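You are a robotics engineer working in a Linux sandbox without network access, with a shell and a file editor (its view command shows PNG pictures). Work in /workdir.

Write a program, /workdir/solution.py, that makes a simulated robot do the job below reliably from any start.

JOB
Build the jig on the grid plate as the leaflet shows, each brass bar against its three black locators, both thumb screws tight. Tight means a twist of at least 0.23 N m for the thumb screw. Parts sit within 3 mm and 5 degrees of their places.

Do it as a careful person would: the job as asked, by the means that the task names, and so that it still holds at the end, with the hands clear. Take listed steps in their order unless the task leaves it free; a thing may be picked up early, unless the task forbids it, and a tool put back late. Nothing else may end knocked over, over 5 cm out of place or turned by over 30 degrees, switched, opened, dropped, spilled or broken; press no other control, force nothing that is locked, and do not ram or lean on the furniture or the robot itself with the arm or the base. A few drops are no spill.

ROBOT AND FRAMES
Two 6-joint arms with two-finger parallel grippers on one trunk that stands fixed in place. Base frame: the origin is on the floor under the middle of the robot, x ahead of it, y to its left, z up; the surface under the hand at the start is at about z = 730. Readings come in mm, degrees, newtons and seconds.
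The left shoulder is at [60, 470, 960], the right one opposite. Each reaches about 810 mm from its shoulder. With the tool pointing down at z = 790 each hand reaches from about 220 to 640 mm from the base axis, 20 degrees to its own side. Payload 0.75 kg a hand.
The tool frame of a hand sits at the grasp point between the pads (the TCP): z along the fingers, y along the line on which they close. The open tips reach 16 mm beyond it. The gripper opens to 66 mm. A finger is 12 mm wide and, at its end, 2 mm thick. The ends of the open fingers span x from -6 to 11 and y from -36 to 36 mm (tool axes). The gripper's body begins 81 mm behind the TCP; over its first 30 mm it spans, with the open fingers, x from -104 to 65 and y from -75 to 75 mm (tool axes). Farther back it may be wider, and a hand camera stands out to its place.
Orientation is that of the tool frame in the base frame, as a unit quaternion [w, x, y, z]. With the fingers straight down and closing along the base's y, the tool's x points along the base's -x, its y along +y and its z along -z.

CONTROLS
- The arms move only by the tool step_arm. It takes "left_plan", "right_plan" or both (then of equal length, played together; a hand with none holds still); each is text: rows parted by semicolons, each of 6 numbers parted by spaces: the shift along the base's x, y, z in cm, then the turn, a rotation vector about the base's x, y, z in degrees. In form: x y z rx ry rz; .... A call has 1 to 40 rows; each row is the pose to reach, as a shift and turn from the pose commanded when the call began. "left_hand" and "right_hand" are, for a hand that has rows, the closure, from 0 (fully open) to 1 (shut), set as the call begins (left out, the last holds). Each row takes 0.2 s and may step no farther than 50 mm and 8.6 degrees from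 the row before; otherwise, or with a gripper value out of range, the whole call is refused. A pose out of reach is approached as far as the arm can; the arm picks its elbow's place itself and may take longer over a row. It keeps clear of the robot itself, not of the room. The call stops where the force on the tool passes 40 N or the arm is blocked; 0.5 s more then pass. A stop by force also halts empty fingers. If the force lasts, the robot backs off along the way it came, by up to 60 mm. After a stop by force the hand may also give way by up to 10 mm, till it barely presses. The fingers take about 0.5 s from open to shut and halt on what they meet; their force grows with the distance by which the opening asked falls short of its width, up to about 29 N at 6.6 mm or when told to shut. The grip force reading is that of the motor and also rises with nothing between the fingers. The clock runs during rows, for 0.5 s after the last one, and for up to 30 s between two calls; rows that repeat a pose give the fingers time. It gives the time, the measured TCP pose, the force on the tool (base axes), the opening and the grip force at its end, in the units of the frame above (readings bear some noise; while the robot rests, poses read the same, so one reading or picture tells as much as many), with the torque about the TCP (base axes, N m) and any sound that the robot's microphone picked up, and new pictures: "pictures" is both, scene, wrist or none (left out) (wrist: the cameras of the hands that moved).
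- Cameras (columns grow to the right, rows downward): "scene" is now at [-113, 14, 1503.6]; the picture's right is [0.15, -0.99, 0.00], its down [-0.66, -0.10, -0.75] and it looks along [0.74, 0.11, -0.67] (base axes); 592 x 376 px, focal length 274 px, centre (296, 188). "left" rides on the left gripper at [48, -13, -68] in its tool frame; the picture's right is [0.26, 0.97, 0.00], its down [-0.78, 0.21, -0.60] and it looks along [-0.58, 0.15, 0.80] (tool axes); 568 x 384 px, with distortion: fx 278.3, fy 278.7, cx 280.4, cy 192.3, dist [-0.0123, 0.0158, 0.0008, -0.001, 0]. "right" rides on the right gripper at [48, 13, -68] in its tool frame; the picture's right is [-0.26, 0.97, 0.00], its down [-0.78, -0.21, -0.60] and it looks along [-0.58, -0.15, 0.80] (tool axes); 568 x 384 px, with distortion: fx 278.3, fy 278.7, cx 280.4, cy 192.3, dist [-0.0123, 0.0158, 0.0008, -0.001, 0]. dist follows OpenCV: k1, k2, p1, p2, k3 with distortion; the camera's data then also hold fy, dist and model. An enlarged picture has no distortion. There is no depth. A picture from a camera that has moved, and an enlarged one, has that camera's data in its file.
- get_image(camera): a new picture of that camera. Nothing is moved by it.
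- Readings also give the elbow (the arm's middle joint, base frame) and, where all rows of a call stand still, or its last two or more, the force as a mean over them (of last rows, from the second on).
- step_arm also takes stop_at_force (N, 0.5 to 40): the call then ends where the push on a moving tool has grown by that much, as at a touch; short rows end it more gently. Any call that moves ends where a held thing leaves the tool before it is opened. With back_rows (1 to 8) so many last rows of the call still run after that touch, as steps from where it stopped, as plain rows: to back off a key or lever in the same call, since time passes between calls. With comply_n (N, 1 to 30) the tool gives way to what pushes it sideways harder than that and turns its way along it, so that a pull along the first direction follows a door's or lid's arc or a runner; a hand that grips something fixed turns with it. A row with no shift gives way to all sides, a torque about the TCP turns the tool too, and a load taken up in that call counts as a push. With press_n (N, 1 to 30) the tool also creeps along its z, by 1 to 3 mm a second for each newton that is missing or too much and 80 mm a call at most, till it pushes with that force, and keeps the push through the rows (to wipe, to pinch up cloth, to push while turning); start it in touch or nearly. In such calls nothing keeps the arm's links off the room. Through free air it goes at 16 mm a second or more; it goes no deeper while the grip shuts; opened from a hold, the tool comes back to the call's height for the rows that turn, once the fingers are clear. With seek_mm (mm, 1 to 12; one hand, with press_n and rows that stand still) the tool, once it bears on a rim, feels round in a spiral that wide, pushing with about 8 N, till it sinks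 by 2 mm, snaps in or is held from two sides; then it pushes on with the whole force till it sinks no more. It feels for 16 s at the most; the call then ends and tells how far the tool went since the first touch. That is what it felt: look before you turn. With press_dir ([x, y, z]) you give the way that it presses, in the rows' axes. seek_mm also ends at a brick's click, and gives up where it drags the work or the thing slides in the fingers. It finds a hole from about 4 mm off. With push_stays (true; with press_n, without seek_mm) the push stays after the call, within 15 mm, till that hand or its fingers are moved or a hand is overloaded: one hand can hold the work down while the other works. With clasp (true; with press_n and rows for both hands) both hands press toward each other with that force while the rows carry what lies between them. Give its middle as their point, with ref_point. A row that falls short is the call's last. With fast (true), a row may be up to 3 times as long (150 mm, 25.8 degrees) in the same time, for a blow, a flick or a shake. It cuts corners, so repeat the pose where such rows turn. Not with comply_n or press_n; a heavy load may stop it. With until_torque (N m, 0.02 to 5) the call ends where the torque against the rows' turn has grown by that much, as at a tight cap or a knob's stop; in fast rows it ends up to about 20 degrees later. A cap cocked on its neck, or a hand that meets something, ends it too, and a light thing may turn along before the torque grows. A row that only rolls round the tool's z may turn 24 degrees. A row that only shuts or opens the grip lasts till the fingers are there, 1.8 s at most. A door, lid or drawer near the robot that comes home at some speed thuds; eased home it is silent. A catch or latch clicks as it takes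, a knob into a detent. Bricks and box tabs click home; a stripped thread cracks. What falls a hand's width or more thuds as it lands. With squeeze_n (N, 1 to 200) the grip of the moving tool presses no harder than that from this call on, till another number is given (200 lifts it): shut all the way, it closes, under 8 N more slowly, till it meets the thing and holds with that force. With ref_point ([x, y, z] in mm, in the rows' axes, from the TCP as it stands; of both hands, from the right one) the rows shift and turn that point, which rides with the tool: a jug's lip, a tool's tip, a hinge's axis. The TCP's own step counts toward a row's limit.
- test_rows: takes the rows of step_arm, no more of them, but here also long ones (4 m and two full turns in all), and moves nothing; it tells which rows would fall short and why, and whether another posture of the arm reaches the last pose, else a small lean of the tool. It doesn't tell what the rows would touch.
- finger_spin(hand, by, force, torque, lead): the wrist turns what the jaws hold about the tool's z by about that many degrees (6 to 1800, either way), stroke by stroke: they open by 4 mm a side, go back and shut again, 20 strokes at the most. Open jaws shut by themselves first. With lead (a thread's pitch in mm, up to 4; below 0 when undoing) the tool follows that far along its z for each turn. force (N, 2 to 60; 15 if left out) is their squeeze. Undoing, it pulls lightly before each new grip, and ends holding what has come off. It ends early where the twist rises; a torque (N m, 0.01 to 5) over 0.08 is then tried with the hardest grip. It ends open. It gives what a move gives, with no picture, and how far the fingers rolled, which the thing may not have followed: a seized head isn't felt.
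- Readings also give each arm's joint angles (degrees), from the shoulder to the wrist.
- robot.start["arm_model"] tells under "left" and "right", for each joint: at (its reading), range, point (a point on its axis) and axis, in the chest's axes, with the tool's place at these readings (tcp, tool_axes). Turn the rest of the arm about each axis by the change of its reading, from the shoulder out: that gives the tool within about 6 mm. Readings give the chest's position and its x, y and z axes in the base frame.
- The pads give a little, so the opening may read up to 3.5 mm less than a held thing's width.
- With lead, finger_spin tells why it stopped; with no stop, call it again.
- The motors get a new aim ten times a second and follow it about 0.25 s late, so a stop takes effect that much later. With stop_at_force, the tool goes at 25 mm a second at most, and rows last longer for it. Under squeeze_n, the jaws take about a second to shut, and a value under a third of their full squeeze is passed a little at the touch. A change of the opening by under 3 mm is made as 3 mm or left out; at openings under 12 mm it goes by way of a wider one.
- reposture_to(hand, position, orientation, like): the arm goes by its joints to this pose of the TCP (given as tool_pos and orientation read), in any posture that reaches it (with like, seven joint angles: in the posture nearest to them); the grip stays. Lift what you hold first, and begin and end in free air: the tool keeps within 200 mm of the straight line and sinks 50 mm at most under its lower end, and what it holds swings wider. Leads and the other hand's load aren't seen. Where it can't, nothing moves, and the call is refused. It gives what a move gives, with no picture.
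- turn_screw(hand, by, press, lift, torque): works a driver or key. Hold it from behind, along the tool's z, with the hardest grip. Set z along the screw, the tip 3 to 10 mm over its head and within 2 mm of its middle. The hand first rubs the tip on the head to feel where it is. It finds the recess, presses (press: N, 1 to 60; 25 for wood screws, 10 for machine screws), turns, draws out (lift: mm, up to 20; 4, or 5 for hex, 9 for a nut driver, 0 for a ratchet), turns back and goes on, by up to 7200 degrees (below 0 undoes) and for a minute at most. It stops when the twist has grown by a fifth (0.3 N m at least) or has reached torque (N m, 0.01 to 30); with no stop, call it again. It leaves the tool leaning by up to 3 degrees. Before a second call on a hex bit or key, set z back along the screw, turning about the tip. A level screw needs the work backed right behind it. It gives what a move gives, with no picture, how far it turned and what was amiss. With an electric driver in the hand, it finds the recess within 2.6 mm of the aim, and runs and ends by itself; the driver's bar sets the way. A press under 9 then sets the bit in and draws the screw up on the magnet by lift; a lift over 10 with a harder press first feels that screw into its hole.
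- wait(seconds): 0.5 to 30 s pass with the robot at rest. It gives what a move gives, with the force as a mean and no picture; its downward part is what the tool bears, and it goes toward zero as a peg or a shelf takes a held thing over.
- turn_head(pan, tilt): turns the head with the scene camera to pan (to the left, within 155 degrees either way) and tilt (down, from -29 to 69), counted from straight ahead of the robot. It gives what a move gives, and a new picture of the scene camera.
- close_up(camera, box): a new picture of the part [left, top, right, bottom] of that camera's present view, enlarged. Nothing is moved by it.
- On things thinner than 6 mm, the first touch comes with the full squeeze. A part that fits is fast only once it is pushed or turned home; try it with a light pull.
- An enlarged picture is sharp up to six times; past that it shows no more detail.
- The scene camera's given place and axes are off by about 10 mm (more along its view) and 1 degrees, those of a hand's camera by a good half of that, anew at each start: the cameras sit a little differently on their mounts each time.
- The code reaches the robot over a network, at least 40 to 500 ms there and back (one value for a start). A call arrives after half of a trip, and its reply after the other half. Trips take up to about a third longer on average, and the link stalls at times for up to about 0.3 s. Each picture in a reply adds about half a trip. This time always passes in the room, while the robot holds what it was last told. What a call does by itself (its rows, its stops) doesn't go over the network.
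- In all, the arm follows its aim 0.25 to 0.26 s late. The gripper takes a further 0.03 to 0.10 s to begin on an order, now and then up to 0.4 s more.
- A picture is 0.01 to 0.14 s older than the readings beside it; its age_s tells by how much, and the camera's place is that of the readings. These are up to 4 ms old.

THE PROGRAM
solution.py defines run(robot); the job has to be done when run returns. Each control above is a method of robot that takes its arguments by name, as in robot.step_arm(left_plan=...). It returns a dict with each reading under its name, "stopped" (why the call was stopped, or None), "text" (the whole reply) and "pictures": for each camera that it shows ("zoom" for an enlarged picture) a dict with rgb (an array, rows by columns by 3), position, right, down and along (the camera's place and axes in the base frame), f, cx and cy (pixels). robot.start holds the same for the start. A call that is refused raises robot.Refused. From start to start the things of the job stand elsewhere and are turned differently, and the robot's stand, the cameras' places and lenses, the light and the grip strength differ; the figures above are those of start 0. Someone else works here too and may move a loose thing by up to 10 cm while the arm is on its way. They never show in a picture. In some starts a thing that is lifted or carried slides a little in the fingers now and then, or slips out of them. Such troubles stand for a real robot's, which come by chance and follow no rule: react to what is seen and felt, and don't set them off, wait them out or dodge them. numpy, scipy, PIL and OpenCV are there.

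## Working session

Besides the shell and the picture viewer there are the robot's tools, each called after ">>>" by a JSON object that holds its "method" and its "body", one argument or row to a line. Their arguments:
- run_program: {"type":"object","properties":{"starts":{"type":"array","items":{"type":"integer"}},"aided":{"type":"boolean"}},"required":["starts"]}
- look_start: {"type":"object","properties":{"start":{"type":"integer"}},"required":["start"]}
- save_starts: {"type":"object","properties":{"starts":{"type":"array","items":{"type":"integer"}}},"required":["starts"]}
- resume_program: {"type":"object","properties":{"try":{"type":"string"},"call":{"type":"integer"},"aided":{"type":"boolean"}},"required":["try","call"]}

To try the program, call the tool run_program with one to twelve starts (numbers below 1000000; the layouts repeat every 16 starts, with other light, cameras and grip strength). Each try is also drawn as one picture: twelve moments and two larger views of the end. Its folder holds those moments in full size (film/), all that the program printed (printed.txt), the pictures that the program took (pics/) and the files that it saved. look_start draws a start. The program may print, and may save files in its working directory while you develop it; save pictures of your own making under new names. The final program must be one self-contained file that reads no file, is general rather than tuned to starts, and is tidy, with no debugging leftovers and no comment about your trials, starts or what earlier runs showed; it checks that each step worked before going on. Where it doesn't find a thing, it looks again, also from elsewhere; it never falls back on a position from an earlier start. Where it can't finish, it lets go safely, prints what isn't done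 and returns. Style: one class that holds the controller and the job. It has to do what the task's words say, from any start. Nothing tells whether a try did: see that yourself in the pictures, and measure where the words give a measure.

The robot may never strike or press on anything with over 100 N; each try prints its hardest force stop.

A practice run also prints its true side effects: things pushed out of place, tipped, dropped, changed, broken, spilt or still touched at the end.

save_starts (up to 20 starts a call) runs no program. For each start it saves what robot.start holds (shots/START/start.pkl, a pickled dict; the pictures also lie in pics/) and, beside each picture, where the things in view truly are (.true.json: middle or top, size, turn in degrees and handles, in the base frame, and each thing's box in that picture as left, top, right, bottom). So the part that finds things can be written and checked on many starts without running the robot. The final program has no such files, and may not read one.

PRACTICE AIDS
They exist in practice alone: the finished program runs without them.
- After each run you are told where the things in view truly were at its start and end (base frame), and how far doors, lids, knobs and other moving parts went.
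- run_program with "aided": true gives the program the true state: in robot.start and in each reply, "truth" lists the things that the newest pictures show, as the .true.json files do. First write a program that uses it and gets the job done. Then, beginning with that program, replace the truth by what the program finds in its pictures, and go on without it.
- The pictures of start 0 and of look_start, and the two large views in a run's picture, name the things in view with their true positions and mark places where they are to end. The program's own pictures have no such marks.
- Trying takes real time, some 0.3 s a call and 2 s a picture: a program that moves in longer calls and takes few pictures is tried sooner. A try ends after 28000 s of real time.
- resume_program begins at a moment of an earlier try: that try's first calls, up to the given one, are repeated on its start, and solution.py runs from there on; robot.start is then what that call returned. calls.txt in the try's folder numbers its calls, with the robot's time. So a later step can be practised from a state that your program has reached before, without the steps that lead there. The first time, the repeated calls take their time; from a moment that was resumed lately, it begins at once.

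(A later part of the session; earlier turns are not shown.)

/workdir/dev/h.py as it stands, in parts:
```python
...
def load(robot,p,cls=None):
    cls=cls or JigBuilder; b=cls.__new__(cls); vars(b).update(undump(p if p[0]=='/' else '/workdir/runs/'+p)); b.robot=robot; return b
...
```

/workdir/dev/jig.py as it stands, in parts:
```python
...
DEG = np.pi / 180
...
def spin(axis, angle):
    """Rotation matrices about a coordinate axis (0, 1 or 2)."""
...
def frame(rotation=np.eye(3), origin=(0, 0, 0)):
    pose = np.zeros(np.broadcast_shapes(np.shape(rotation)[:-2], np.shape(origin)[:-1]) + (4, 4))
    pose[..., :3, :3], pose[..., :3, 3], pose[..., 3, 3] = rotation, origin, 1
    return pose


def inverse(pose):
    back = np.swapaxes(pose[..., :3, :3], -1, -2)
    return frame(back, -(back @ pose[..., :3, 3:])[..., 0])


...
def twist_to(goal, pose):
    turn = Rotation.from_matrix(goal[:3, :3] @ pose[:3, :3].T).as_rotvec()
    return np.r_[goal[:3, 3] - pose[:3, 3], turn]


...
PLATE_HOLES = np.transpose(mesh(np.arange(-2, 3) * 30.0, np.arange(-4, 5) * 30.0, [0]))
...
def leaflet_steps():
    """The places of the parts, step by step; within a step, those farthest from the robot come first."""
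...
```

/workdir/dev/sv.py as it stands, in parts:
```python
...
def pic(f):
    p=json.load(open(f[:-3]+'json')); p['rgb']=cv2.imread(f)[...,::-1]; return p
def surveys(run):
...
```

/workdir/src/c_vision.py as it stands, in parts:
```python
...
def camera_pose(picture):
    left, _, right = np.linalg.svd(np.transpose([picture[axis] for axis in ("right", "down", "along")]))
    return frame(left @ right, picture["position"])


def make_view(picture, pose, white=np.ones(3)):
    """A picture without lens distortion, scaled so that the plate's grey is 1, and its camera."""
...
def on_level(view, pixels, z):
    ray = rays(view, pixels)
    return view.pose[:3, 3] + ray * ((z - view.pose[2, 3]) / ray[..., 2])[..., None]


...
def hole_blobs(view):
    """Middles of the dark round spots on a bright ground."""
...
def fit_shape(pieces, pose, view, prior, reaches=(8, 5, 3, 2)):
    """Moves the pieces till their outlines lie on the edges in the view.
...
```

View /workdir/pics/a.png

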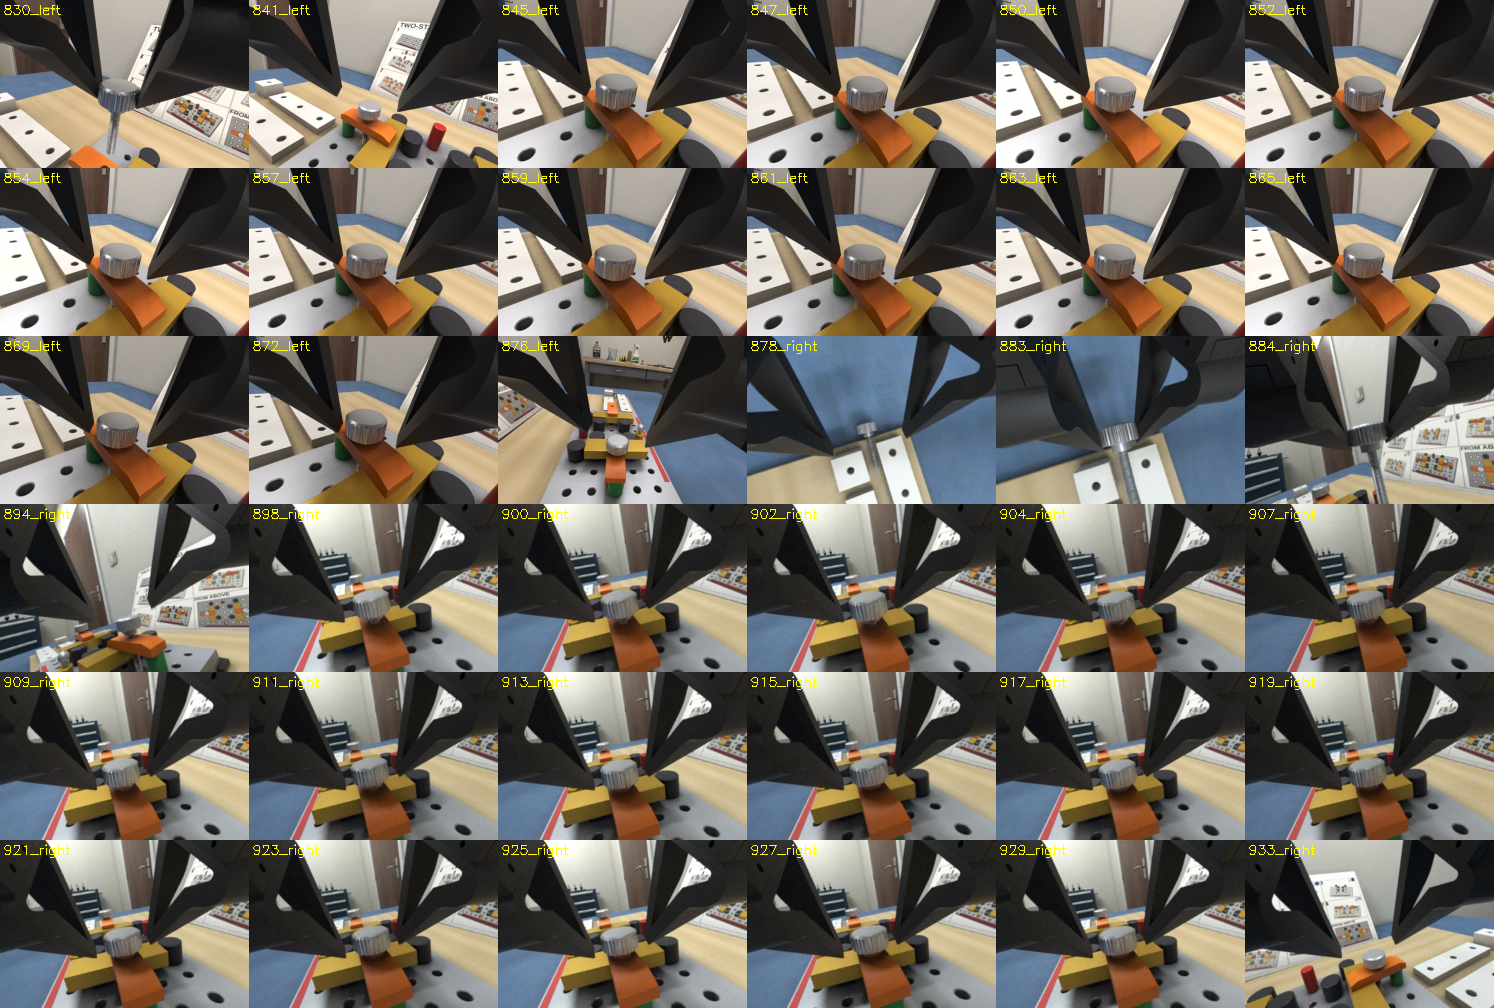

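```bash
cd /workdir && cat > dev/pl.py <<'E'
import sys,glob,cv2,numpy as np
# pl.py RUN cols scale n n n : montage of chosen wrist pictures
run,cols,sc=sys.argv[1],int(sys.argv[2]),float(sys.argv[3]); ims=[]
for c in sys.argv[4:]:
    for f in glob.glob('/workdir/runs/%s/pics/%03d_[lr]*.png'%(run,int(c))):
        im=cv2.resize(cv2.imread(f)[::-1,::-1],(int(568*sc),int(384*sc)),interpolation=cv2.INTER_AREA); cv2.putText(im,c,(3,14),0,.45,(0,255,255),1); ims.append(im)
while len(ims)%cols: ims.append(ims[0]*0)
cv2.imwrite('/workdir/pics/a.png',np.vstack([np.hstack(ims[i:i+cols]) for i in range(0,len(ims),cols)]))
E
python3 dev/pl.py 034_start1039 3 0.9 815 876 884 894 898 929
```

```text
(no output)
```

View /workdir/pics/a.png

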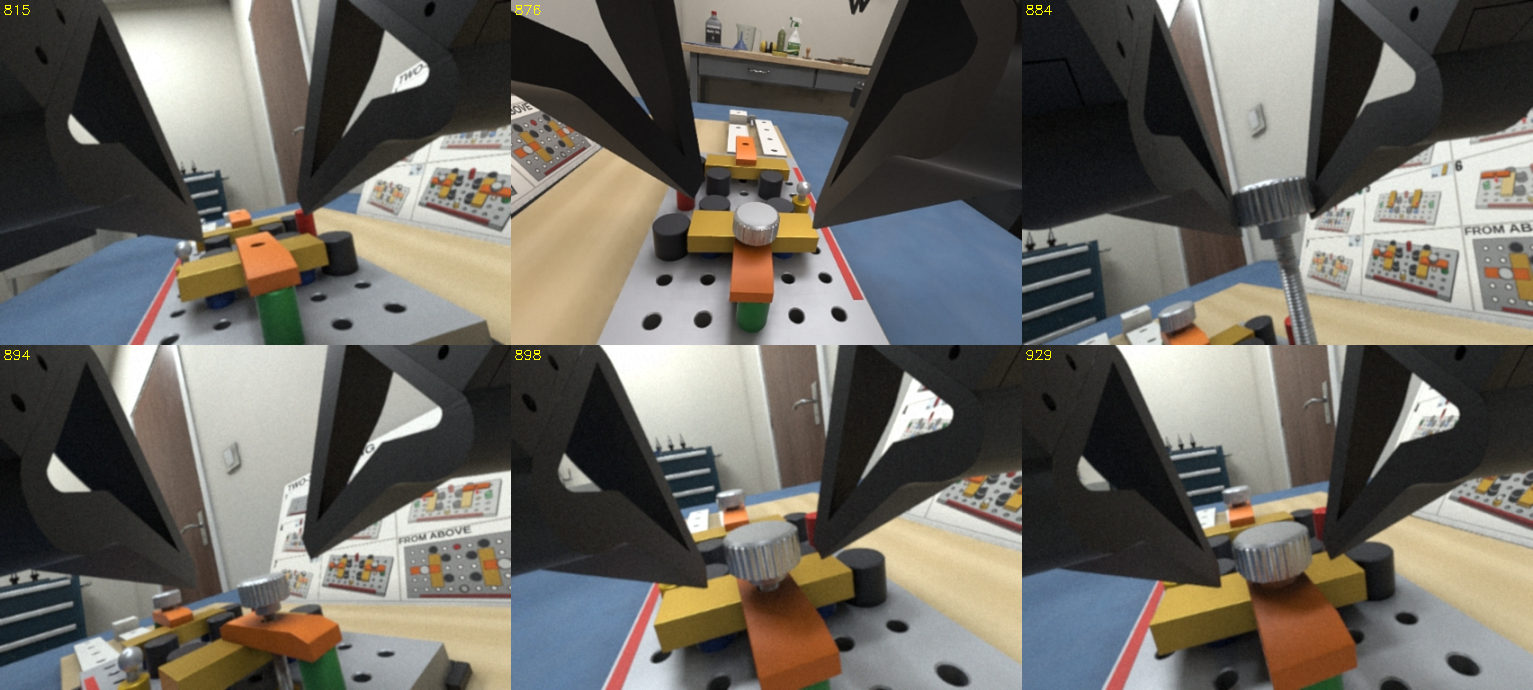

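```bash
cd /workdir && python3 - <<'E'
import cv2,numpy as np
ims=[]
for n in (898,900,902,904,907,909,911,913,915,917,919,921,923,925,927,929):
    im=cv2.imread('runs/034_start1039/pics/%d_right.png'%n)[::-1,::-1][180:384,120:470]; im=cv2.convertScaleAbs(im,alpha=1.4); im=cv2.resize(im,None,fx=1.08,fy=1.08); cv2.putText(im,str(n),(3,14),0,.45,(0,255,255),1); ims.append(im)
cv2.imwrite('pics/a.png',np.vstack([np.hstack(ims[i:i+4]) for i in range(0,16,4)]))
E
```

```text
(no output)
```

View /workdir/pics/a.png

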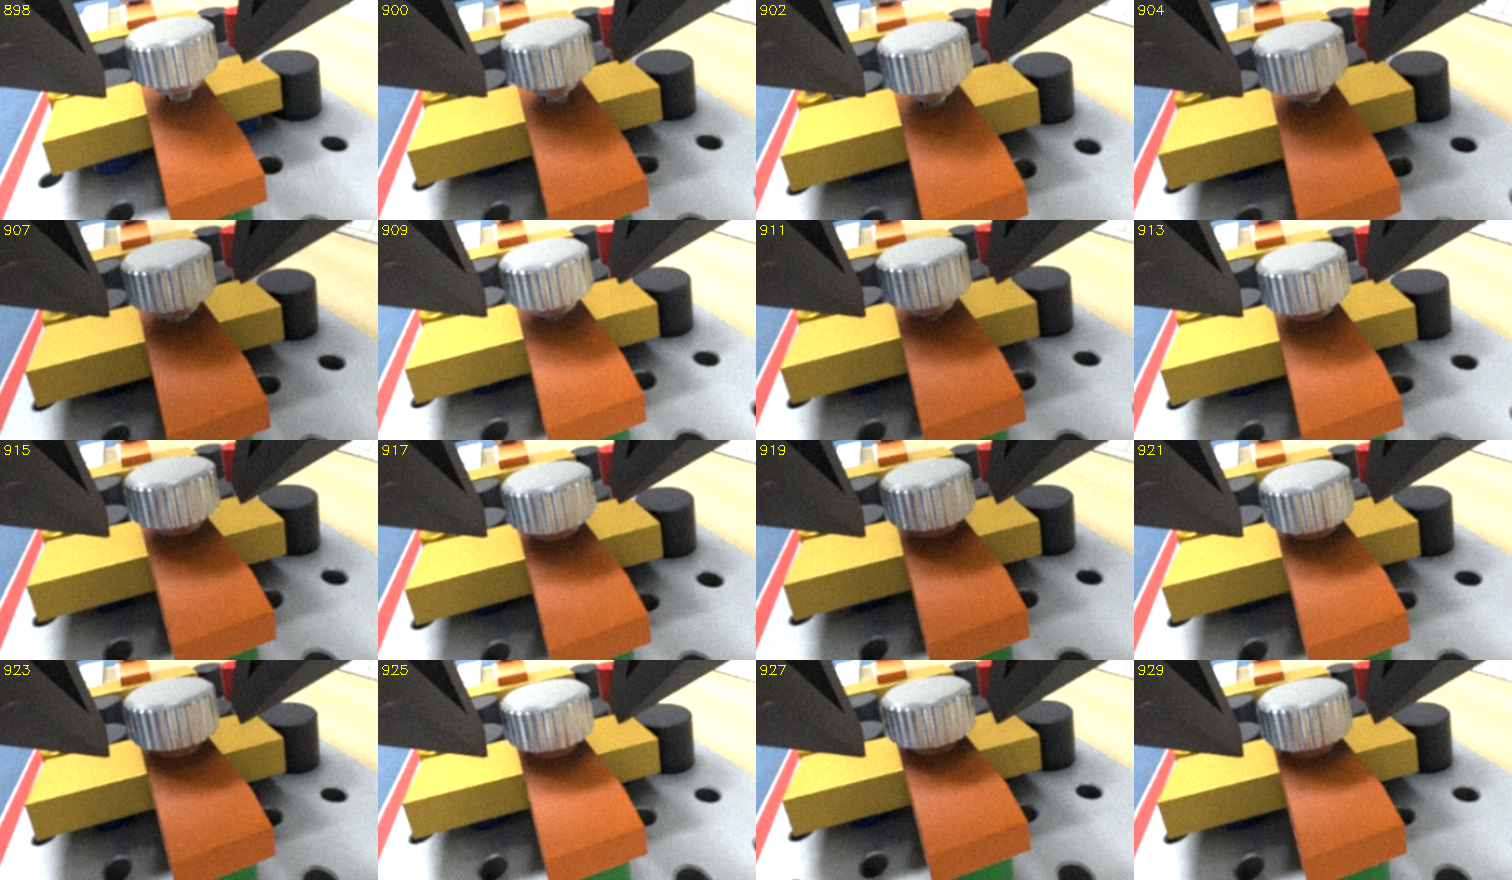

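```bash
cd /workdir && for r in runs/02[789]_* runs/030_*; do [ -f $r/log.txt ] && awk -v r=$(basename $r) '/FILL/{on=($0~/thumb/); if(on) printf "\n%s %s: ", r, $1} on&&/plan .*direct/{p=$2" "$4" "$5} on&&/ hand s/{printf "[%s %s %s %s %s] ", $4,$6,$7,$8,$9} on&&/entered/{printf "{%s} in%s ", p, $5} on&&/FAILED/{printf "%s", $0}' $r/log.txt; done | cut -c1-260; echo; grep -A32 'FILL thumb' runs/030_start16/log.txt | head -90 | cut -c1-150
```

```text
027_start1 c389: [s0.74 (0.6 0.0 -0.2) 1.0deg] [s0.66 (-0.4 1.3 -0.5) 2.1deg] {left tilt37 az47} in6 
027_start1 c434: [s0.77 (1.0 1.2 0.0) 1.4deg] [s0.68 (-0.1 0.0 -0.1) 0.2deg] {right tilt20 az24} in4 
027_start4 c439: [s0.51 (1.2 1.0 -2.9) 1.6deg] [s0.66 (-0.0 0.0 1.8) 8.1deg] {left tilt40 az-64} in3 
027_start4 c482: [s0.74 (1.3 -1.0 -1.0) 0.6deg] [s0.78 (0.3 -0.1 -0.3) 0.5deg] {right tilt18 az168} in6 
028_start2 c414: [s0.76 (0.2 -0.6 -0.7) 0.2deg] [s0.79 (0.6 -0.1 -0.3) 0.2deg] {left tilt37 az41} in5 
028_start2 c459: [s0.79 (0.9 -0.1 -1.0) 1.4deg] [s0.70 (-0.1 -0.6 -0.1) 0.2deg] {right tilt24 az42} in2 
028_start6 c440: [s0.65 (0.3 -0.3 -2.0) 3.0deg] [s0.64 (0.0 -0.6 -0.1) 0.9deg] {left tilt41 az-112} in5 
028_start6 c490: [s0.71 (-0.3 0.1 -0.0) 0.9deg] [s0.75 (0.2 -0.1 -0.4) 0.5deg] {right tilt31 az120} in4 
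028_start7 c564: [s0.78 (0.8 -0.9 -0.4) 0.7deg] [s0.69 (-0.8 -0.0 -0.4) 0.4deg] {left tilt40 az-41} in4 
028_start7 c621: c621 t1543 FAILED no hand can take the thumb screw
028_start7 c629: [s0.69 (-0.1 -0.2 -1.5) 2.5deg] [s0.57 (0.1 -0.1 -0.0) 0.6deg] c650 t1614 FAILED the right arm was stopped in row 6 (right hand): the held thing left the tool; the commanded pose is now the measured one
028_start8 c458: [s0.72 (0.1 1.0 0.3) 2.2deg] [s0.62 (-0.3 -0.0 0.0) 1.2deg] {left tilt29 az-176} in6 
028_start8 c504: [s0.69 (1.0 -1.0 -0.6) 2.8deg] [s0.73 (0.2 0.0 -0.2) 0.3deg] {right tilt5 az-74} in6 
029_start25 c420: [s0.76 (0.9 -1.4 -0.7) 0.8deg] [s0.73 (-0.5 0.1 -0.6) 0.4deg] {left tilt40 az-44} in4 
029_start25 c474: [s0.61 (1.1 -0.3 -3.5) 1.1deg] [s0.76 (0.6 -0.2 -0.3) 0.2deg] {right tilt43 az53} in4 
029_start29 c527: [s0.61 (-1.2 -0.7 -4.3) 1.4deg] [s0.71 (0.1 -0.1 -0.1) 0.2deg] {left tilt44 az-98} in4 
029_start29 c576: [s0.64 (0.7 0.8 -2.0) 0.8deg] [s0.68 (-0.1 -0.0 0.0) 0.1deg] [s0.71 (-0.2 -0.1 0.0) 1.1deg] {right tilt43 az75} in6 
029_start30 c473: [s0.62 (1.9 -0.2 -0.7) 0.9deg] [s0.79 (0.2 -0.0 -0.0) 0.7deg] {left tilt41 az-69} in2 
029_start30 c517: [s0.67 (-0.4 -0.7 -1.0) 5.2deg] [s0.70 (0.6 -0.0 -0.4) 0.3deg] {right tilt33 az-35} in3 
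030_start16 c467: [s0.67 (1.3 -1.2 -1.8) 5.7deg] [s0.64 (0.1 0.2 -0.5) 0.5deg] {left tilt42 az-34} in6 
030_start16 c533: c536 t1195 FAILED the thumb screw is not where it was
030_start16 c544: [s0.35 (-2.0 -0.5 -9.4) 41.4deg] [s0.42 (0.3 -1.2 -0.2) 3.2deg] [s0.55 (0.2 -0.8 0.1) 5.5deg] [s0.74 (-0.1 0.2 -0.0) 2.1deg] {right tilt47 az-54} in27 
030_start27 c394: [s0.63 (0.1 -0.4 -2.7) 1.1deg] [s0.76 (0.0 -0.3 -0.2) 0.1deg] {left tilt43 az-111} in6 
030_start27 c443: [s0.68 (1.7 0.1 -1.9) 0.7deg] [s0.71 (0.2 -0.1 -0.3) 0.1deg] {right tilt10 az-5} in6 
030_start28 c418: [s0.77 (1.0 -0.4 -0.0) 0.8deg] [s0.77 (-0.0 0.6 -0.1) 0.4deg] {left tilt31 az-90} in5 
030_start28 c472: [s0.65 (2.0 0.0 -1.9) 1.1deg] [s0.52 (8.0 0.7 2.4) 40.4deg] {right tilt15 az3} in5 c497 t1229 FAILED the thumb screw is not seen in its place
030_start28 c506: c510 t1258 FAILED the thumb screw is not seen in its place
030_start28 c519: c523 t1287 FAILED the thumb screw is not seen in its place
030_start28 c532: c536 t1316 FAILED the thumb screw is not seen in its place
030_start28 c545: c549 t1345 FAILED the thumb screw is not seen in its place
030_start28 c558: c562 t1374 FAILED the thumb screw is not seen in its place
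030_start28 c571: c575 t1403 FAILED the thumb screw is not seen in its place
030_start28 c584: c588 t1432 FAILED the thumb screw is not seen in its place

c467 t928 FILL thumb screw (0.0 90.0 40.0)
   plan left c1.7 tilt42 az-34 op48 direct 0.3s
   c468 t938 look thumb screw [-131.9  308.1  -16.9] t91 y156 askew f0.84 s0.59 d (-0.1 -0.6 -0.3) 0.5s
   plan left c3.0 tilt42 az-34 op48 direct 0.3s
   c474 t951 hand s0.67 w28.7 (1.3 -1.2 -1.8) 5.7deg
   c475 t955 hand s0.64 w28.7 (0.1 0.2 -0.5) 0.5deg
   c481 t964 entered after 6
      c491 t982 stroke n13 3.3s Tz 0.17 g 0.2 F (-21.8 10.2 2.9) miss (-1.1 -0.6 -0.1) -0.1deg
   c492 t987 head (0.3 0.0 4.9)
      c493 t992 stroke n25 5.1s Tz 0.07 g 32.6 F (-20.0 9.1 1.9) miss (0.3 -1.1 2.3) -0.1deg
   c494 t998 head (0.4 -0.0 4.6)
      c495 t1003 stroke n25 5.1s Tz 0.14 g 33.1 F (-19.9 9.0 4.1) miss (0.5 -0.4 2.4) 0.0deg
   c496 t1008 head (0.3 -0.1 4.0)
      c498 t1014 stroke n25 5.1s Tz 0.12 g 33.5 F (-19.0 8.0 4.1) miss (0.2 -1.5 3.2) 0.1deg
   c499 t1020 head (0.4 -0.1 3.6)
      c500 t1025 stroke n25 5.1s Tz 0.2 g 32.8 F (-20.9 9.5 4.0) miss (0.6 -0.5 2.5) -0.1deg
   c501 t1031 head (0.4 -0.0 3.2)
      c504 t1038 stroke n25 5.0s Tz 0.19 g 33.2 F (-19.1 9.1 3.9) miss (1.0 0.4 3.7) -0.1deg
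   c505 t1044 head (0.5 -0.4 2.8)
      c508 t1051 stroke n25 5.1s Tz 0.16 g 33.3 F (-22.4 9.8 1.9) miss (-0.0 -1.9 -1.0) -0.6deg
   c509 t1057 head (0.6 -0.3 2.5)
      c510 t1062 stroke n25 5.2s Tz 0.22 g 32.9 F (-18.2 7.8 2.8) miss (-0.2 -1.0 1.8) 0.2deg
   c511 t1067 head (0.6 -0.4 2.0)
      c512 t1072 stroke n25 5.2s Tz 0.14 g 33.2 F (-20.5 10.2 2.9) miss (0.4 -0.8 0.8) -0.2deg
   c513 t1078 head (0.5 -0.4 1.3)
      c515 t1084 stroke n25 5.1s Tz 0.15 g 32.8 F (-22.6 10.1 3.2) miss (0.5 -0.4 0.1) -0.5deg
   c516 t1090 head (0.7 -0.4 1.1)
      c517 t1095 stroke n25 5.1s Tz 0.21 g 33.0 F (-21.7 9.0 2.0) miss (0.2 -1.6 1.3) -0.1deg
   c518 t1100 head (0.7 -0.5 0.6)
      c519 t1105 stroke n25 5.2s Tz 0.18 g 33.4 F (-24.4 11.2 4.0) miss (0.6 -1.1 1.2) -0.5deg
   c520 t1111 head (0.9 -0.6 0.4)
      c521 t1116 stroke n25 5.1s Tz 0.23 g 33.0 F (-19.4 7.6 1.6) miss (-0.1 -1.6 1.3) 0.1deg
   c522 t1121 head (0.8 -0.6 -0.2)
--
c533 t1173 FILL thumb screw (0.0 -90.0 40.0)
   plan right c0.1 tilt27 az-37 op48 direct 0.4s
   c535 t1182 look thumb screw [ -58.5 -326.5   14. ] t180 y57 inverted f0.87 s0.42 d (-2.6 0.4 9.6) 0.6s
   plan right c8.9 tilt50 az58 op48 via (-191.3 -244.0 -18.0)askew 6.6s
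   c536 t1195 look thumb screw [ -61.  -349.4   40. ] t0 y-81 level f0.70 s0.33 d (-2.5 -22.9 26.0) 0.7s
c536 t1195 FAILED the thumb screw is not where it was
      in_place True strap [ -1.  -91.8  28. ] t0 y90 level f0.67 s0.69
c544 t1200 survey 1.6s 20
      thumb screw [ -57.5 -330.7    7.3] t77 y144 askew f0.66 s0.39
      in_place True brass bar [-3.2 59.8 12. ] t0 y0 level f0.79 s0.84
      in_place True brass bar [ -3.7 -59.5  12. ] t0 y0 level f0.90 s0.78
      in_place True strap [-0.  89.4 28. ] t0 y91 level f0.56 s0.73
c544 t1200 FILL thumb screw (0.0 -90.0 40.0)
   c544 t1200 seek thumb screw (-67.7 -323.2 10.2)
   c545 t1206 look thumb screw [ -55.2 -332.4    5.6] t67 y140 askew f0.76 s0.52 d (-0.0 0.3 1.0) 0.6s
   plan right c0.0 tilt32 az-40 op48 direct 0.4s
   c546 t1210 look thumb screw [ -52.  -332.8   13.2] t106 y135 askew f0.66 s0.50 d (3.2 -0.5 7.6) 0.7s
   plan right c2.0 tilt47 az-54 op48 direct 0.4s
   c552 t1223 hand s0.35 w29.8 (-2.0 -0.5 -9.4) 41.4deg
   c553 t1226 hand s0.42 w29.8 (0.3 -1.2 -0.2) 3.2deg
   c560 t1237 hand s0.55 w29.6 (0.2 -0.8 0.1) 5.5deg
   c571 t1252 hand s0.74 w29.4 (-0.1 0.2 -0.0) 2.1deg
   c580 t1265 entered after 27
      c587 t1280 stroke n14 3.2s Tz 0.19 g 0.1 F (-13.8 -15.9 1.4) miss (1.4 0.7 0.7) 0.1deg
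   c588 t1285 head (-0.1 0.3 5.0)
      c591 t1293 stroke n27 5.1s Tz 0.19 g 33.1 F (-17.2 -17.6 5.3) miss (-1.9 0.1 3.3) -0.0deg
   c592 t1298 head (-0.0 0.3 4.5)
      c593 t1304 stroke n27 5.5s Tz 0.19 g 32.9 F (-15.3 -17.2 3.6) miss (0.1 -1.4 2.5) 0.0deg
   c594 t1309 head (-0.1 0.4 4.1)
      c596 t1316 stroke n27 5.0s Tz 0.24 g 33.4 F (-16.7 -17.9 4.3) miss (0.8 -1.7 2.7) -0.5deg
   c597 t1321 head (-0.2 0.3 3.6)
      c598 t1326 stroke n27 5.2s Tz 0.13 g 32.6 F (-11.5 -13.0 5.7) miss (0.8 -1.7 3.2) -0.6deg
   c599 t1332 head (-0.3 0.3 3.0)
      c600 t1337 stroke n27 5.1s Tz 0.2 g 33.4 F (-12.5 -15.8 2.8) miss (0.8 -1.9 1.7) -0.1deg
   c601 t1342 head (0.0 0.2 2.6)
      c602 t1347 stroke n27 5.1s Tz 0.23 g 33.5 F (-17.8 -18.7 4.2) miss (-0.2 -1.4 1.4) -0.5deg
   c603 t1353 head (-0.1 0.2 2.0)
      c606 t1360 stroke n27 5.0s Tz 0.2 g 33.2 F (-17.2 -18.5 4.1) miss (-0.5 -0.9 2.0) -0.7deg
   c607 t1366 head (-0.2 0.3 1.7)
      c608 t1371 stroke n27 5.1s Tz 0.19 g 32.9 F (-11.3 -13.9 2.8) miss (1.2 -2.3 1.2) 0.0deg
   c609 t1376 head (0.2 0.3 1.2)
      c610 t1382 stroke n27 5.1s Tz 0.21 g 33.5 F (-12.9 -15.9 2.1) miss (-0.1 -1.7 0.9) -0.2deg
   c611 t1387 head (0.1 0.3 1.0)
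      c612 t1392 stroke n27 5.1s Tz 0.16 g 33.3 F (-14.3 -17.3 3.1) miss (-0.1 -1.5 0.7) -0.5deg
   c613 t1398 head (-0.0 0.3 0.5)
```

```bash
cd /workdir/dev && cat > t72.py <<'E'
from sv import *
from multiprocessing import Pool
def rigid(v):
    spots=on_level(v,hole_blobs(v),-.6); gap,near=cKDTree(PLATE_HOLES).query(spots); ok=gap<7
    d=(spots-PLATE_HOLES[near])[ok]; H=PLATE_HOLES[near][ok]
    A=np.vstack([np.c_[np.ones(len(H)),0*H[:,0],-H[:,1]],np.c_[0*H[:,0],np.ones(len(H)),H[:,0]]]); r=least_squares(lambda x:A@x-np.r_[d[:,0],d[:,1]],np.zeros(3),loss='cauchy',f_scale=.4).x
    v.pose=inverse(frame(spin(2,r[2]),(r[0],r[1],0)))@v.pose; return '(%.1f %.1f %.1f)'%(r[0],r[1],r[2]/DEG)
def one(run):
    V=list(surveys(run)); out=[]
    for n,v in V[-6:]:
        txt='  %d plate%s'%(n,rigid(v)); steps=leaflet_steps(); ok=True
        for sl in steps[3]+steps[4]:
            v.blockers=[(o.kind.pieces,o.pose) for st in steps[:5] for o in st if o is not sl]
            pose,sup=fit_shape(sl.kind.drawn,sl.pose,v,lambda pose:twist_to(pose,sl.pose)/[9,9,.3,.01,.01,1]); t=twist_to(pose,sl.pose); ok&=sup>.45
            txt+=' |%s %4.1f %4.1f %4.1f°'%(sl.kind.name[0],t[0],t[1],t[5]/DEG)
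        if ok: out.append(txt)
    return run+'\n'+'\n'.join(out[-2:])
runs=sys.argv[1:] or '027_start1 027_start4 028_start2 028_start6 028_start8 029_start25 029_start29 029_start30 030_start16 030_start27 032_start1011 032_start1018 032_start1020 034_start1017 034_start1039'.split()
print('\n'.join(Pool(2).map(one,runs)))
E
export OMP_NUM_THREADS=1; python3 t72.py; python3 t19.py 0 | cut -c1-900
```

```text
027_start1
  432 plate(-0.2 0.0 0.0) |b  0.3 -0.3 -0.2° |b  0.2  0.3 -0.1° |s -0.8  1.5  0.2° |s  0.9 -0.7 -0.3°
  533 plate(-0.3 -0.1 -0.1) |b  0.2 -0.2 -0.1° |b -0.4  0.4  0.1° |s -0.2  0.1  0.0° |s  0.1  0.0  0.8°
027_start4
  487 plate(-0.2 -0.0 0.0) |b  0.1 -0.5 -0.3° |b  0.3  0.5  0.2° |s  0.6 -0.4  0.5° |s -0.0  0.9 -0.4°
  597 plate(-0.3 0.1 -0.0) |b  0.1 -0.5 -0.1° |b -0.2  0.3  0.2° |s  0.4  0.1  0.4° |s -1.4 -0.7  0.9°
028_start2
  458 plate(-0.1 -0.1 -0.0) |b  0.3 -0.5 -0.0° |b  0.6  0.5 -0.1° |s -0.2  0.7  0.8° |s -1.1 -0.5 -0.2°
  559 plate(-0.0 -0.1 -0.0) |b  0.3 -0.3  0.2° |b -0.1  0.4 -0.0° |s -0.7 -0.3  0.9° |s -0.9 -0.1  0.6°
028_start6
  487 plate(-0.4 0.2 -0.1) |b  0.3 -0.2 -0.1° |b  0.3  0.2  0.0° |s -1.1  0.4 -0.1° |s  0.3 -0.2  0.1°
  595 plate(-0.1 -0.3 -0.4) |b  0.2 -0.0 -0.1° |b -0.4  0.3  0.1° |s -0.5  0.6 -0.9° |s -0.6 -0.1  0.9°
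028_start8
  506 plate(-0.1 -0.0 0.0) |b  0.4 -0.5 -0.2° |b  0.3  0.5  0.1° |s -0.4  1.0  0.1° |s -0.8 -1.1 -1.2°
  617 plate(-0.6 -0.0 -0.2) |b  0.4 -0.4 -0.1° |b -0.1  0.5  0.4° |s -0.0 -0.1  0.3° |s -1.3 -0.5 -0.4°
029_start25
  468 plate(-0.1 -0.1 -0.0) |b  0.5 -0.2  0.1° |b -0.2 -0.3 -0.4° |s  0.8 -0.5  0.4° |s -0.0 -0.3 -0.6°
  581 plate(-0.1 -0.6 -0.3) |b  0.4  0.1  0.3° |b -0.2  0.0 -0.1° |s  0.6  0.8  0.2° |s -1.4 -0.2 -0.2°
029_start29
  578 plate(0.8 -0.7 -0.0) |b  0.2 -0.5  0.2° |b  0.2  0.2  0.2° |s  0.5  1.6  0.7° |s  0.9  1.8 -0.4°
  702 plate(0.8 -0.6 -0.0) |b  0.2 -0.3  0.2° |b -0.2  0.3  0.3° |s -0.9  1.1  0.3° |s -0.1  0.3  1.2°
029_start30
  523 plate(-0.3 0.1 -0.1) |b  0.4 -0.6 -0.2° |b  0.4  0.4  0.1° |s -0.2  0.7  0.6° |s  0.6 -0.3 -0.5°
  624 plate(0.1 -0.2 -0.1) |b  0.3 -0.5 -0.2° |b -0.2  0.5  0.2° |s -0.1  0.6  0.9° |s -0.7 -0.2 -0.0°
030_start16
  597 plate(0.5 -0.9 -0.2) |b  0.6 -0.2  0.3° |b  0.4  0.6  0.2° |s -0.4 -0.5  0.9° |s -0.8 -1.7  0.1°
  684 plate(0.3 -0.8 -0.2) |b  0.5 -0.0  0.4° |b -0.2  0.5  0.3° |s -0.4 -0.6  0.7° |s -0.9  0.2  1.5°
030_start27
  436 plate(-0.1 -0.1 -0.1) |b  0.5 -0.4  0.0° |b  0.3 -0.1  0.2° |s -0.1  1.3  0.3° |s -0.3 -0.1  0.1°
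  548 plate(-0.1 -0.5 -0.4) |b  0.3 -0.4  0.1° |b -0.1  0.1  0.5° |s -0.6 -0.4  0.0° |s -0.1 -0.8  0.9°
032_start1011
  436 plate(-0.2 -0.0 0.0) |b  0.1 -0.2 -0.1° |b  0.3  0.3  0.1° |s -0.4  2.5  0.4° |s  0.7 -0.7 -0.0°
  576 plate(-0.7 0.3 -0.0) |b  0.3 -0.1 -0.1° |b -0.3  0.3  0.3° |s  0.6  0.6  0.3° |s -0.9 -0.7  0.8°
032_start1018
  490 plate(-0.1 0.1 0.0) |b -1.0 -0.1  0.5° |b  0.3  0.3  0.2° |s  2.5  0.6 -0.2° |s -0.3 -0.9 -0.1°
  617 plate(0.2 -0.4 -0.0) |b -0.6  0.1  0.7° |b -0.1  0.5  0.3° |s  0.6  0.3 -0.0° |s -0.7  0.3  0.8°
032_start1020
  393 plate(-0.0 -0.0 -0.1) |b  0.3 -0.3 -0.1° |b  0.9  0.5 -0.1° |s -0.7  1.0 -0.1° |s -1.5 -0.5  0.0°
  504 plate(-0.4 -0.4 -0.3) |b  0.3 -0.1 -0.1° |b  0.2  0.7  0.2° |s  0.1  0.3 -1.2° |s -1.3  0.7  0.9°
034_start1017
  526 plate(0.3 -0.4 -0.2) |b  0.7 -0.3  0.1° |b  0.5  0.4 -0.1° |s  0.0  2.3  0.6° |s -0.6  0.2  0.6°
  636 plate(-0.1 -0.6 -0.4) |b  0.5 -0.3  0.2° |b -0.0  0.5  0.2° |s -0.0  1.0  0.5° |s -1.1  0.2 -1.5°
034_start1039
  819 plate(-0.4 -0.2 -0.2) |b  0.5 -0.5  0.3° |b  0.3  0.4 -0.1° |s  0.6  1.5 -0.2° |s -0.7  1.6  0.1°
  935 plate(-3.5 0.6 0.9) |b  0.3 -0.2  0.1° |b -2.3 -5.2 -3.1° |s  0.3  0.3 -4.6° |s -1.0 -0.7  0.6°
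0: 20s
```

```bash
cd /workdir && python3 - <<'E'
import cv2,numpy as np,json
ims=[]
for n in (845,847,850,852,854,857,859,861,863,865,869,872):
    j=json.load(open('runs/034_start1039/pics/%d_left.json'%n)); print(n,j['position'],j['along'])
    im=cv2.imread('runs/034_start1039/pics/%d_left.png'%n)[::-1,::-1][130:384,100:470]; cv2.putText(im:=im.copy(),str(n),(3,14),0,.45,(0,255,255),1); ims.append(im)
cv2.imwrite('pics/a.png',np.vstack([np.hstack(ims[i:i+4]) for i in range(0,12,4)]))
E
```

```text
845 [511.2, 59.7, 863.7] [0.6415, 0.6345, -0.4313]
847 [510.4, 60.9, 865.1] [0.6406, 0.6338, -0.4334]
850 [511.0, 61.1, 864.4] [0.6433, 0.6333, -0.4302]
852 [510.7, 60.7, 864.1] [0.6388, 0.6345, -0.4352]
854 [510.3, 61.2, 862.8] [0.6411, 0.6335, -0.4333]
857 [511.5, 59.5, 863.1] [0.6415, 0.6327, -0.4338]
859 [513.3, 60.8, 862.6] [0.6407, 0.6335, -0.4339]
861 [512.7, 60.0, 861.7] [0.6414, 0.6356, -0.4297]
863 [512.1, 60.3, 861.0] [0.6396, 0.6371, -0.43]
865 [510.9, 59.5, 860.7] [0.6409, 0.6337, -0.4332]
869 [513.7, 60.4, 860.1] [0.6377, 0.6372, -0.4328]
872 [512.6, 58.9, 858.3] [0.6404, 0.6335, -0.4343]
```

View /workdir/pics/a.png

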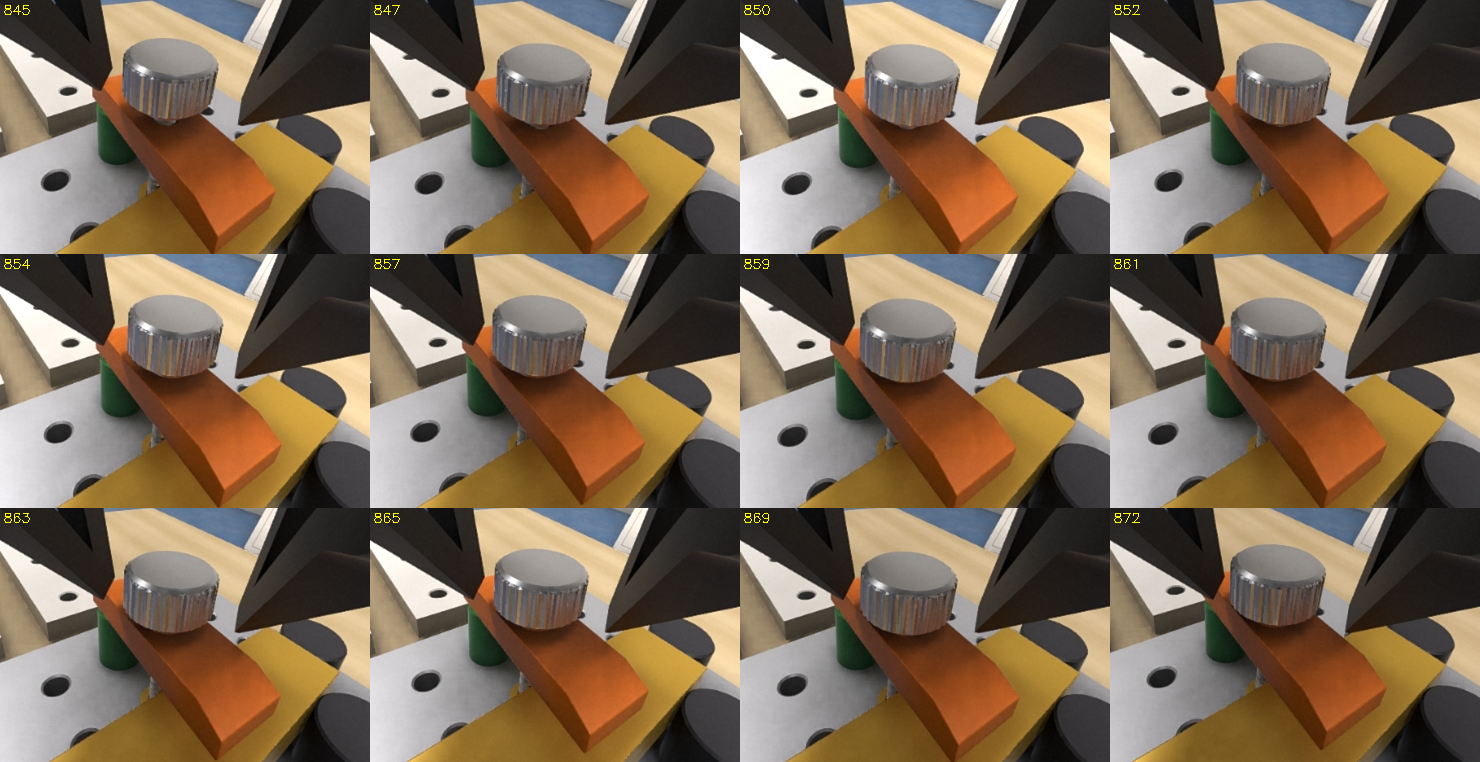

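```bash
cd /workdir/dev && cat > t73.py <<'E'
from sv import *
for side,N in (('left',(845,847,865,869,872)),('right',(898,900,902,915,925,927,929))):
    ref=None
    for n in N:
        p=pic('/workdir/runs/034_start1039/pics/%d_%s.png'%(n,side)); v=make_view(p,camera_pose(p),170.); B=hole_blobs(v); S=on_level(v,B,762)
        if ref is None: ref=S
        g,i=cKDTree(ref).query(S); print(n,len(S),[(ref[k][:2].round().tolist(),(s-ref[k])[:2].round(1).tolist()) for s,k,x in zip(S,i,g) if x<9])
E
python3 t73.py
```

```text
845 18 [([535.0, 121.0], [0.0, 0.0]), ([505.0, 146.0], [0.0, 0.0]), ([535.0, 147.0], [0.0, 0.0]), ([627.0, 124.0], [0.0, 0.0]), ([505.0, 206.0], [0.0, 0.0]), ([525.0, 233.0], [0.0, 0.0]), ([627.0, 149.0], [0.0, 0.0]), ([652.0, 169.0], [0.0, 0.0]), ([540.0, 250.0], [0.0, 0.0]), ([563.0, 209.0], [0.0, 0.0]), ([651.0, 173.0], [0.0, 0.0]), ([504.0, 260.0], [0.0, 0.0]), ([524.0, 315.0], [0.0, 0.0]), ([504.0, 314.0], [0.0, 0.0]), ([761.0, 229.0], [0.0, 0.0]), ([540.0, 324.0], [0.0, 0.0]), ([503.0, 368.0], [0.0, 0.0]), ([1188.0, 429.0], [0.0, 0.0])]
847 20 [([535.0, 121.0], [0.2, -0.3]), ([505.0, 146.0], [-0.0, 0.1]), ([535.0, 147.0], [-0.0, 0.1]), ([627.0, 124.0], [-0.1, -0.4]), ([505.0, 206.0], [-0.1, 0.3]), ([525.0, 233.0], [-0.0, -4.8]), ([652.0, 169.0], [0.1, -2.3]), ([540.0, 250.0], [-0.3, 4.4]), ([652.0, 169.0], [-5.3, -1.8]), ([563.0, 209.0], [-0.0, 0.2]), ([504.0, 260.0], [-0.1, 0.4]), ([504.0, 314.0], [-0.2, 0.2]), ([761.0, 229.0], [-0.9, 0.2]), ([503.0, 368.0], [-0.1, 0.2])]
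865 16 [([535.0, 121.0], [0.3, 0.5]), ([505.0, 146.0], [0.2, -0.1]), ([535.0, 147.0], [0.2, -0.1]), ([627.0, 124.0], [0.3, 0.4]), ([505.0, 206.0], [-0.2, -0.2]), ([525.0, 233.0], [-0.2, -6.2]), ([540.0, 250.0], [-0.3, -2.3]), ([563.0, 209.0], [-0.3, 0.0]), ([504.0, 260.0], [-0.2, -0.2]), ([761.0, 229.0], [-2.1, -0.4]), ([504.0, 314.0], [-0.3, -0.6]), ([503.0, 368.0], [-0.3, -0.8])]
869 16 [([535.0, 121.0], [0.6, -0.1]), ([505.0, 146.0], [0.6, -0.4]), ([535.0, 147.0], [0.5, -0.4]), ([627.0, 124.0], [0.3, -0.2]), ([505.0, 206.0], [0.3, -0.6]), ([525.0, 233.0], [-0.0, 6.6]), ([540.0, 250.0], [0.2, 2.1]), ([563.0, 209.0], [0.1, -0.4]), ([504.0, 260.0], [0.3, -0.7]), ([761.0, 229.0], [-0.5, -0.2]), ([504.0, 314.0], [0.3, -1.1]), ([503.0, 368.0], [0.1, -1.4])]
872 10 [([535.0, 121.0], [0.3, 0.5]), ([505.0, 146.0], [0.6, -0.4]), ([535.0, 147.0], [0.4, -0.4]), ([505.0, 206.0], [0.1, -0.9]), ([540.0, 250.0], [-0.1, -3.7]), ([563.0, 209.0], [-0.1, -0.7]), ([504.0, 260.0], [0.2, -1.2]), ([504.0, 314.0], [0.2, -2.0]), ([503.0, 368.0], [0.1, -2.2])]
898 14 [([615.0, -92.0], [0.0, 0.0]), ([589.0, -67.0], [0.0, 0.0]), ([613.0, -67.0], [0.0, 0.0]), ([547.0, -22.0], [0.0, 0.0]), ([523.0, 13.0], [0.0, 0.0]), ([555.0, 53.0], [0.0, 0.0]), ([556.0, 128.0], [0.0, 0.0]), ([764.0, -0.0], [0.0, 0.0]), ([756.0, 18.0], [0.0, 0.0]), ([779.0, 21.0], [0.0, 0.0]), ([668.0, 294.0], [0.0, 0.0]), ([826.0, 69.0], [0.0, 0.0]), ([855.0, 73.0], [0.0, 0.0]), ([-5482.0, -6556.0], [0.0, 0.0])]
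900 18 [([615.0, -92.0], [-1.5, 1.1]), ([589.0, -67.0], [-1.4, 0.6]), ([613.0, -67.0], [-2.0, 1.0]), ([523.0, 13.0], [4.0, -3.7]), ([555.0, 53.0], [-2.3, -2.8]), ([556.0, 128.0], [-5.3, -1.6]), ([756.0, 18.0], [-0.9, -0.5]), ([779.0, 21.0], [-0.9, -0.8]), ([668.0, 294.0], [0.5, -4.2]), ([826.0, 69.0], [-1.6, -1.4]), ([855.0, 73.0], [-1.9, -1.8])]
902 14 [([589.0, -67.0], [0.6, 8.9]), ([613.0, -67.0], [-1.6, 1.8]), ([547.0, -22.0], [-1.2, -4.9]), ([556.0, 128.0], [-4.4, -2.5]), ([756.0, 18.0], [-1.3, -0.2]), ([779.0, 21.0], [-0.5, -0.0]), ([668.0, 294.0], [0.1, -3.0]), ([855.0, 73.0], [2.5, 0.8])]
915 16 [([615.0, -92.0], [-1.6, 1.9]), ([589.0, -67.0], [-0.6, 1.2]), ([613.0, -67.0], [-2.0, 1.5]), ([547.0, -22.0], [-0.7, -3.8]), ([556.0, 128.0], [-3.6, -1.1]), ([756.0, 18.0], [-3.1, -1.1]), ([826.0, 69.0], [-2.4, -2.0])]
925 16 [([615.0, -92.0], [-1.4, 1.6]), ([589.0, -67.0], [-0.9, 0.8]), ([613.0, -67.0], [-1.8, 1.3]), ([556.0, 128.0], [-3.4, -1.7]), ([756.0, 18.0], [-3.0, -1.8]), ([826.0, 69.0], [-2.1, -1.7])]
927 15 [([615.0, -92.0], [-1.9, 1.5]), ([613.0, -67.0], [-2.4, 1.1]), ([556.0, 128.0], [-3.4, -1.0]), ([756.0, 18.0], [-4.2, -2.2]), ([826.0, 69.0], [-5.1, -4.0])]
929 21 [([615.0, -92.0], [-1.8, 1.7]), ([613.0, -67.0], [-2.2, 1.4]), ([547.0, -22.0], [-1.2, -3.4]), ([556.0, 128.0], [-3.5, -0.9]), ([756.0, 18.0], [-4.1, -1.9]), ([826.0, 69.0], [-2.9, -2.1])]
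```

```bash
cd /workdir && cat src/a_geometry.py | sed -n 1,75p; cat dev/sub.py; sed -n 20,40p dev/t19.py
```

```text
"""Builds the two-station jig on the grid plate.

Lengths are in mm, angles in radians. The world frame is the plate's: origin in the middle of its
top, x away from the red stripe, y to the left. Poses are 4 x 4 matrices.
"""
from functools import cache
from operator import attrgetter, itemgetter
from types import SimpleNamespace as Record

import cv2
import numpy as np
from scipy.ndimage import gaussian_filter1d
from scipy.optimize import least_squares
from scipy.sparse.csgraph import dijkstra
from scipy.spatial import ConvexHull, cKDTree
from scipy.spatial.transform import Rotation

DEG = np.pi / 180
X, Y, Z = np.eye(3)


# ---------------------------------------------------------------- poses

def spin(axis, angle):
    """Rotation matrices about a coordinate axis (0, 1 or 2)."""
    matrix = np.zeros(np.shape(angle) + (3, 3))
    i, j = (axis + 1) % 3, (axis + 2) % 3
    matrix[..., axis, axis] = 1
    matrix[..., i, i] = matrix[..., j, j] = np.cos(angle)
    matrix[..., j, i] = np.sin(angle)
    matrix[..., i, j] = -np.sin(angle)
    return matrix


def frame(rotation=np.eye(3), origin=(0, 0, 0)):
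    pose = np.zeros(np.broadcast_shapes(np.shape(rotation)[:-2], np.shape(origin)[:-1]) + (4, 4))
    pose[..., :3, :3], pose[..., :3, 3], pose[..., 3, 3] = rotation, origin, 1
    return pose


def inverse(pose):
    back = np.swapaxes(pose[..., :3, :3], -1, -2)
    return frame(back, -(back @ pose[..., :3, 3:])[..., 0])


def carry(pose, points):
    """Points (n x 3) taken along by a pose, or by each of many poses."""
    return np.asarray(points) @ np.swapaxes(pose[..., :3, :3], -1, -2) + pose[..., None, :3, 3]


def shifted(pose, offset):
    return frame(pose[..., :3, :3], pose[..., :3, 3] + offset)


def nudged(pose, twist):
    """The pose shifted by twist[:3] and turned about its own origin by twist[3:]."""
    return frame(Rotation.from_rotvec(twist[3:]).as_matrix() @ pose[:3, :3], pose[:3, 3] + twist[:3])


def twist_to(goal, pose):
    turn = Rotation.from_matrix(goal[:3, :3] @ pose[:3, :3].T).as_rotvec()
    return np.r_[goal[:3, 3] - pose[:3, 3], turn]


def length(vector):
    return np.linalg.norm(vector, axis=-1)


def unit(vector):
    return vector / (length(vector)[..., None] + 1e-12)


def heading(vector):
    return np.arctan2(vector[..., 1], vector[..., 0])

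def sub(f,a,b,n=1):
    f='/workdir/src/'+[x for x in __import__('os').listdir('/workdir/src') if x.startswith(f)][0]
    s=open(f).read(); assert s.count(a)==n,(f,a,s.count(a)); open(f,'w').write(s.replace(a,b))
        for k in range(6):
            plan=b.plan_move(p,slot,rests) or b.plan_turn(p) or b.plan_move(p,slot,rests,slack=1.5)
            if plan is None: hist+=' NONE'; break
            if plan.goal is slot: hist+=' %.0f'%plan.cost if hist or plan.cost>6 else ''; break
            hist+=' turn' if plan.goal is None else ' via%.0f'%plan.cost
            p.pose=plan.turned if plan.goal is None else nudged(plan.goal.pose,np.r_[2,-2,-.5,0,0,.03])
        if hist: txt+=' [%s:%s]'%(what,hist)
        p.pose=slot.pose; slot.part=p
    print(txt,'%.0fs'%(time.time()-t),flush=True)
```

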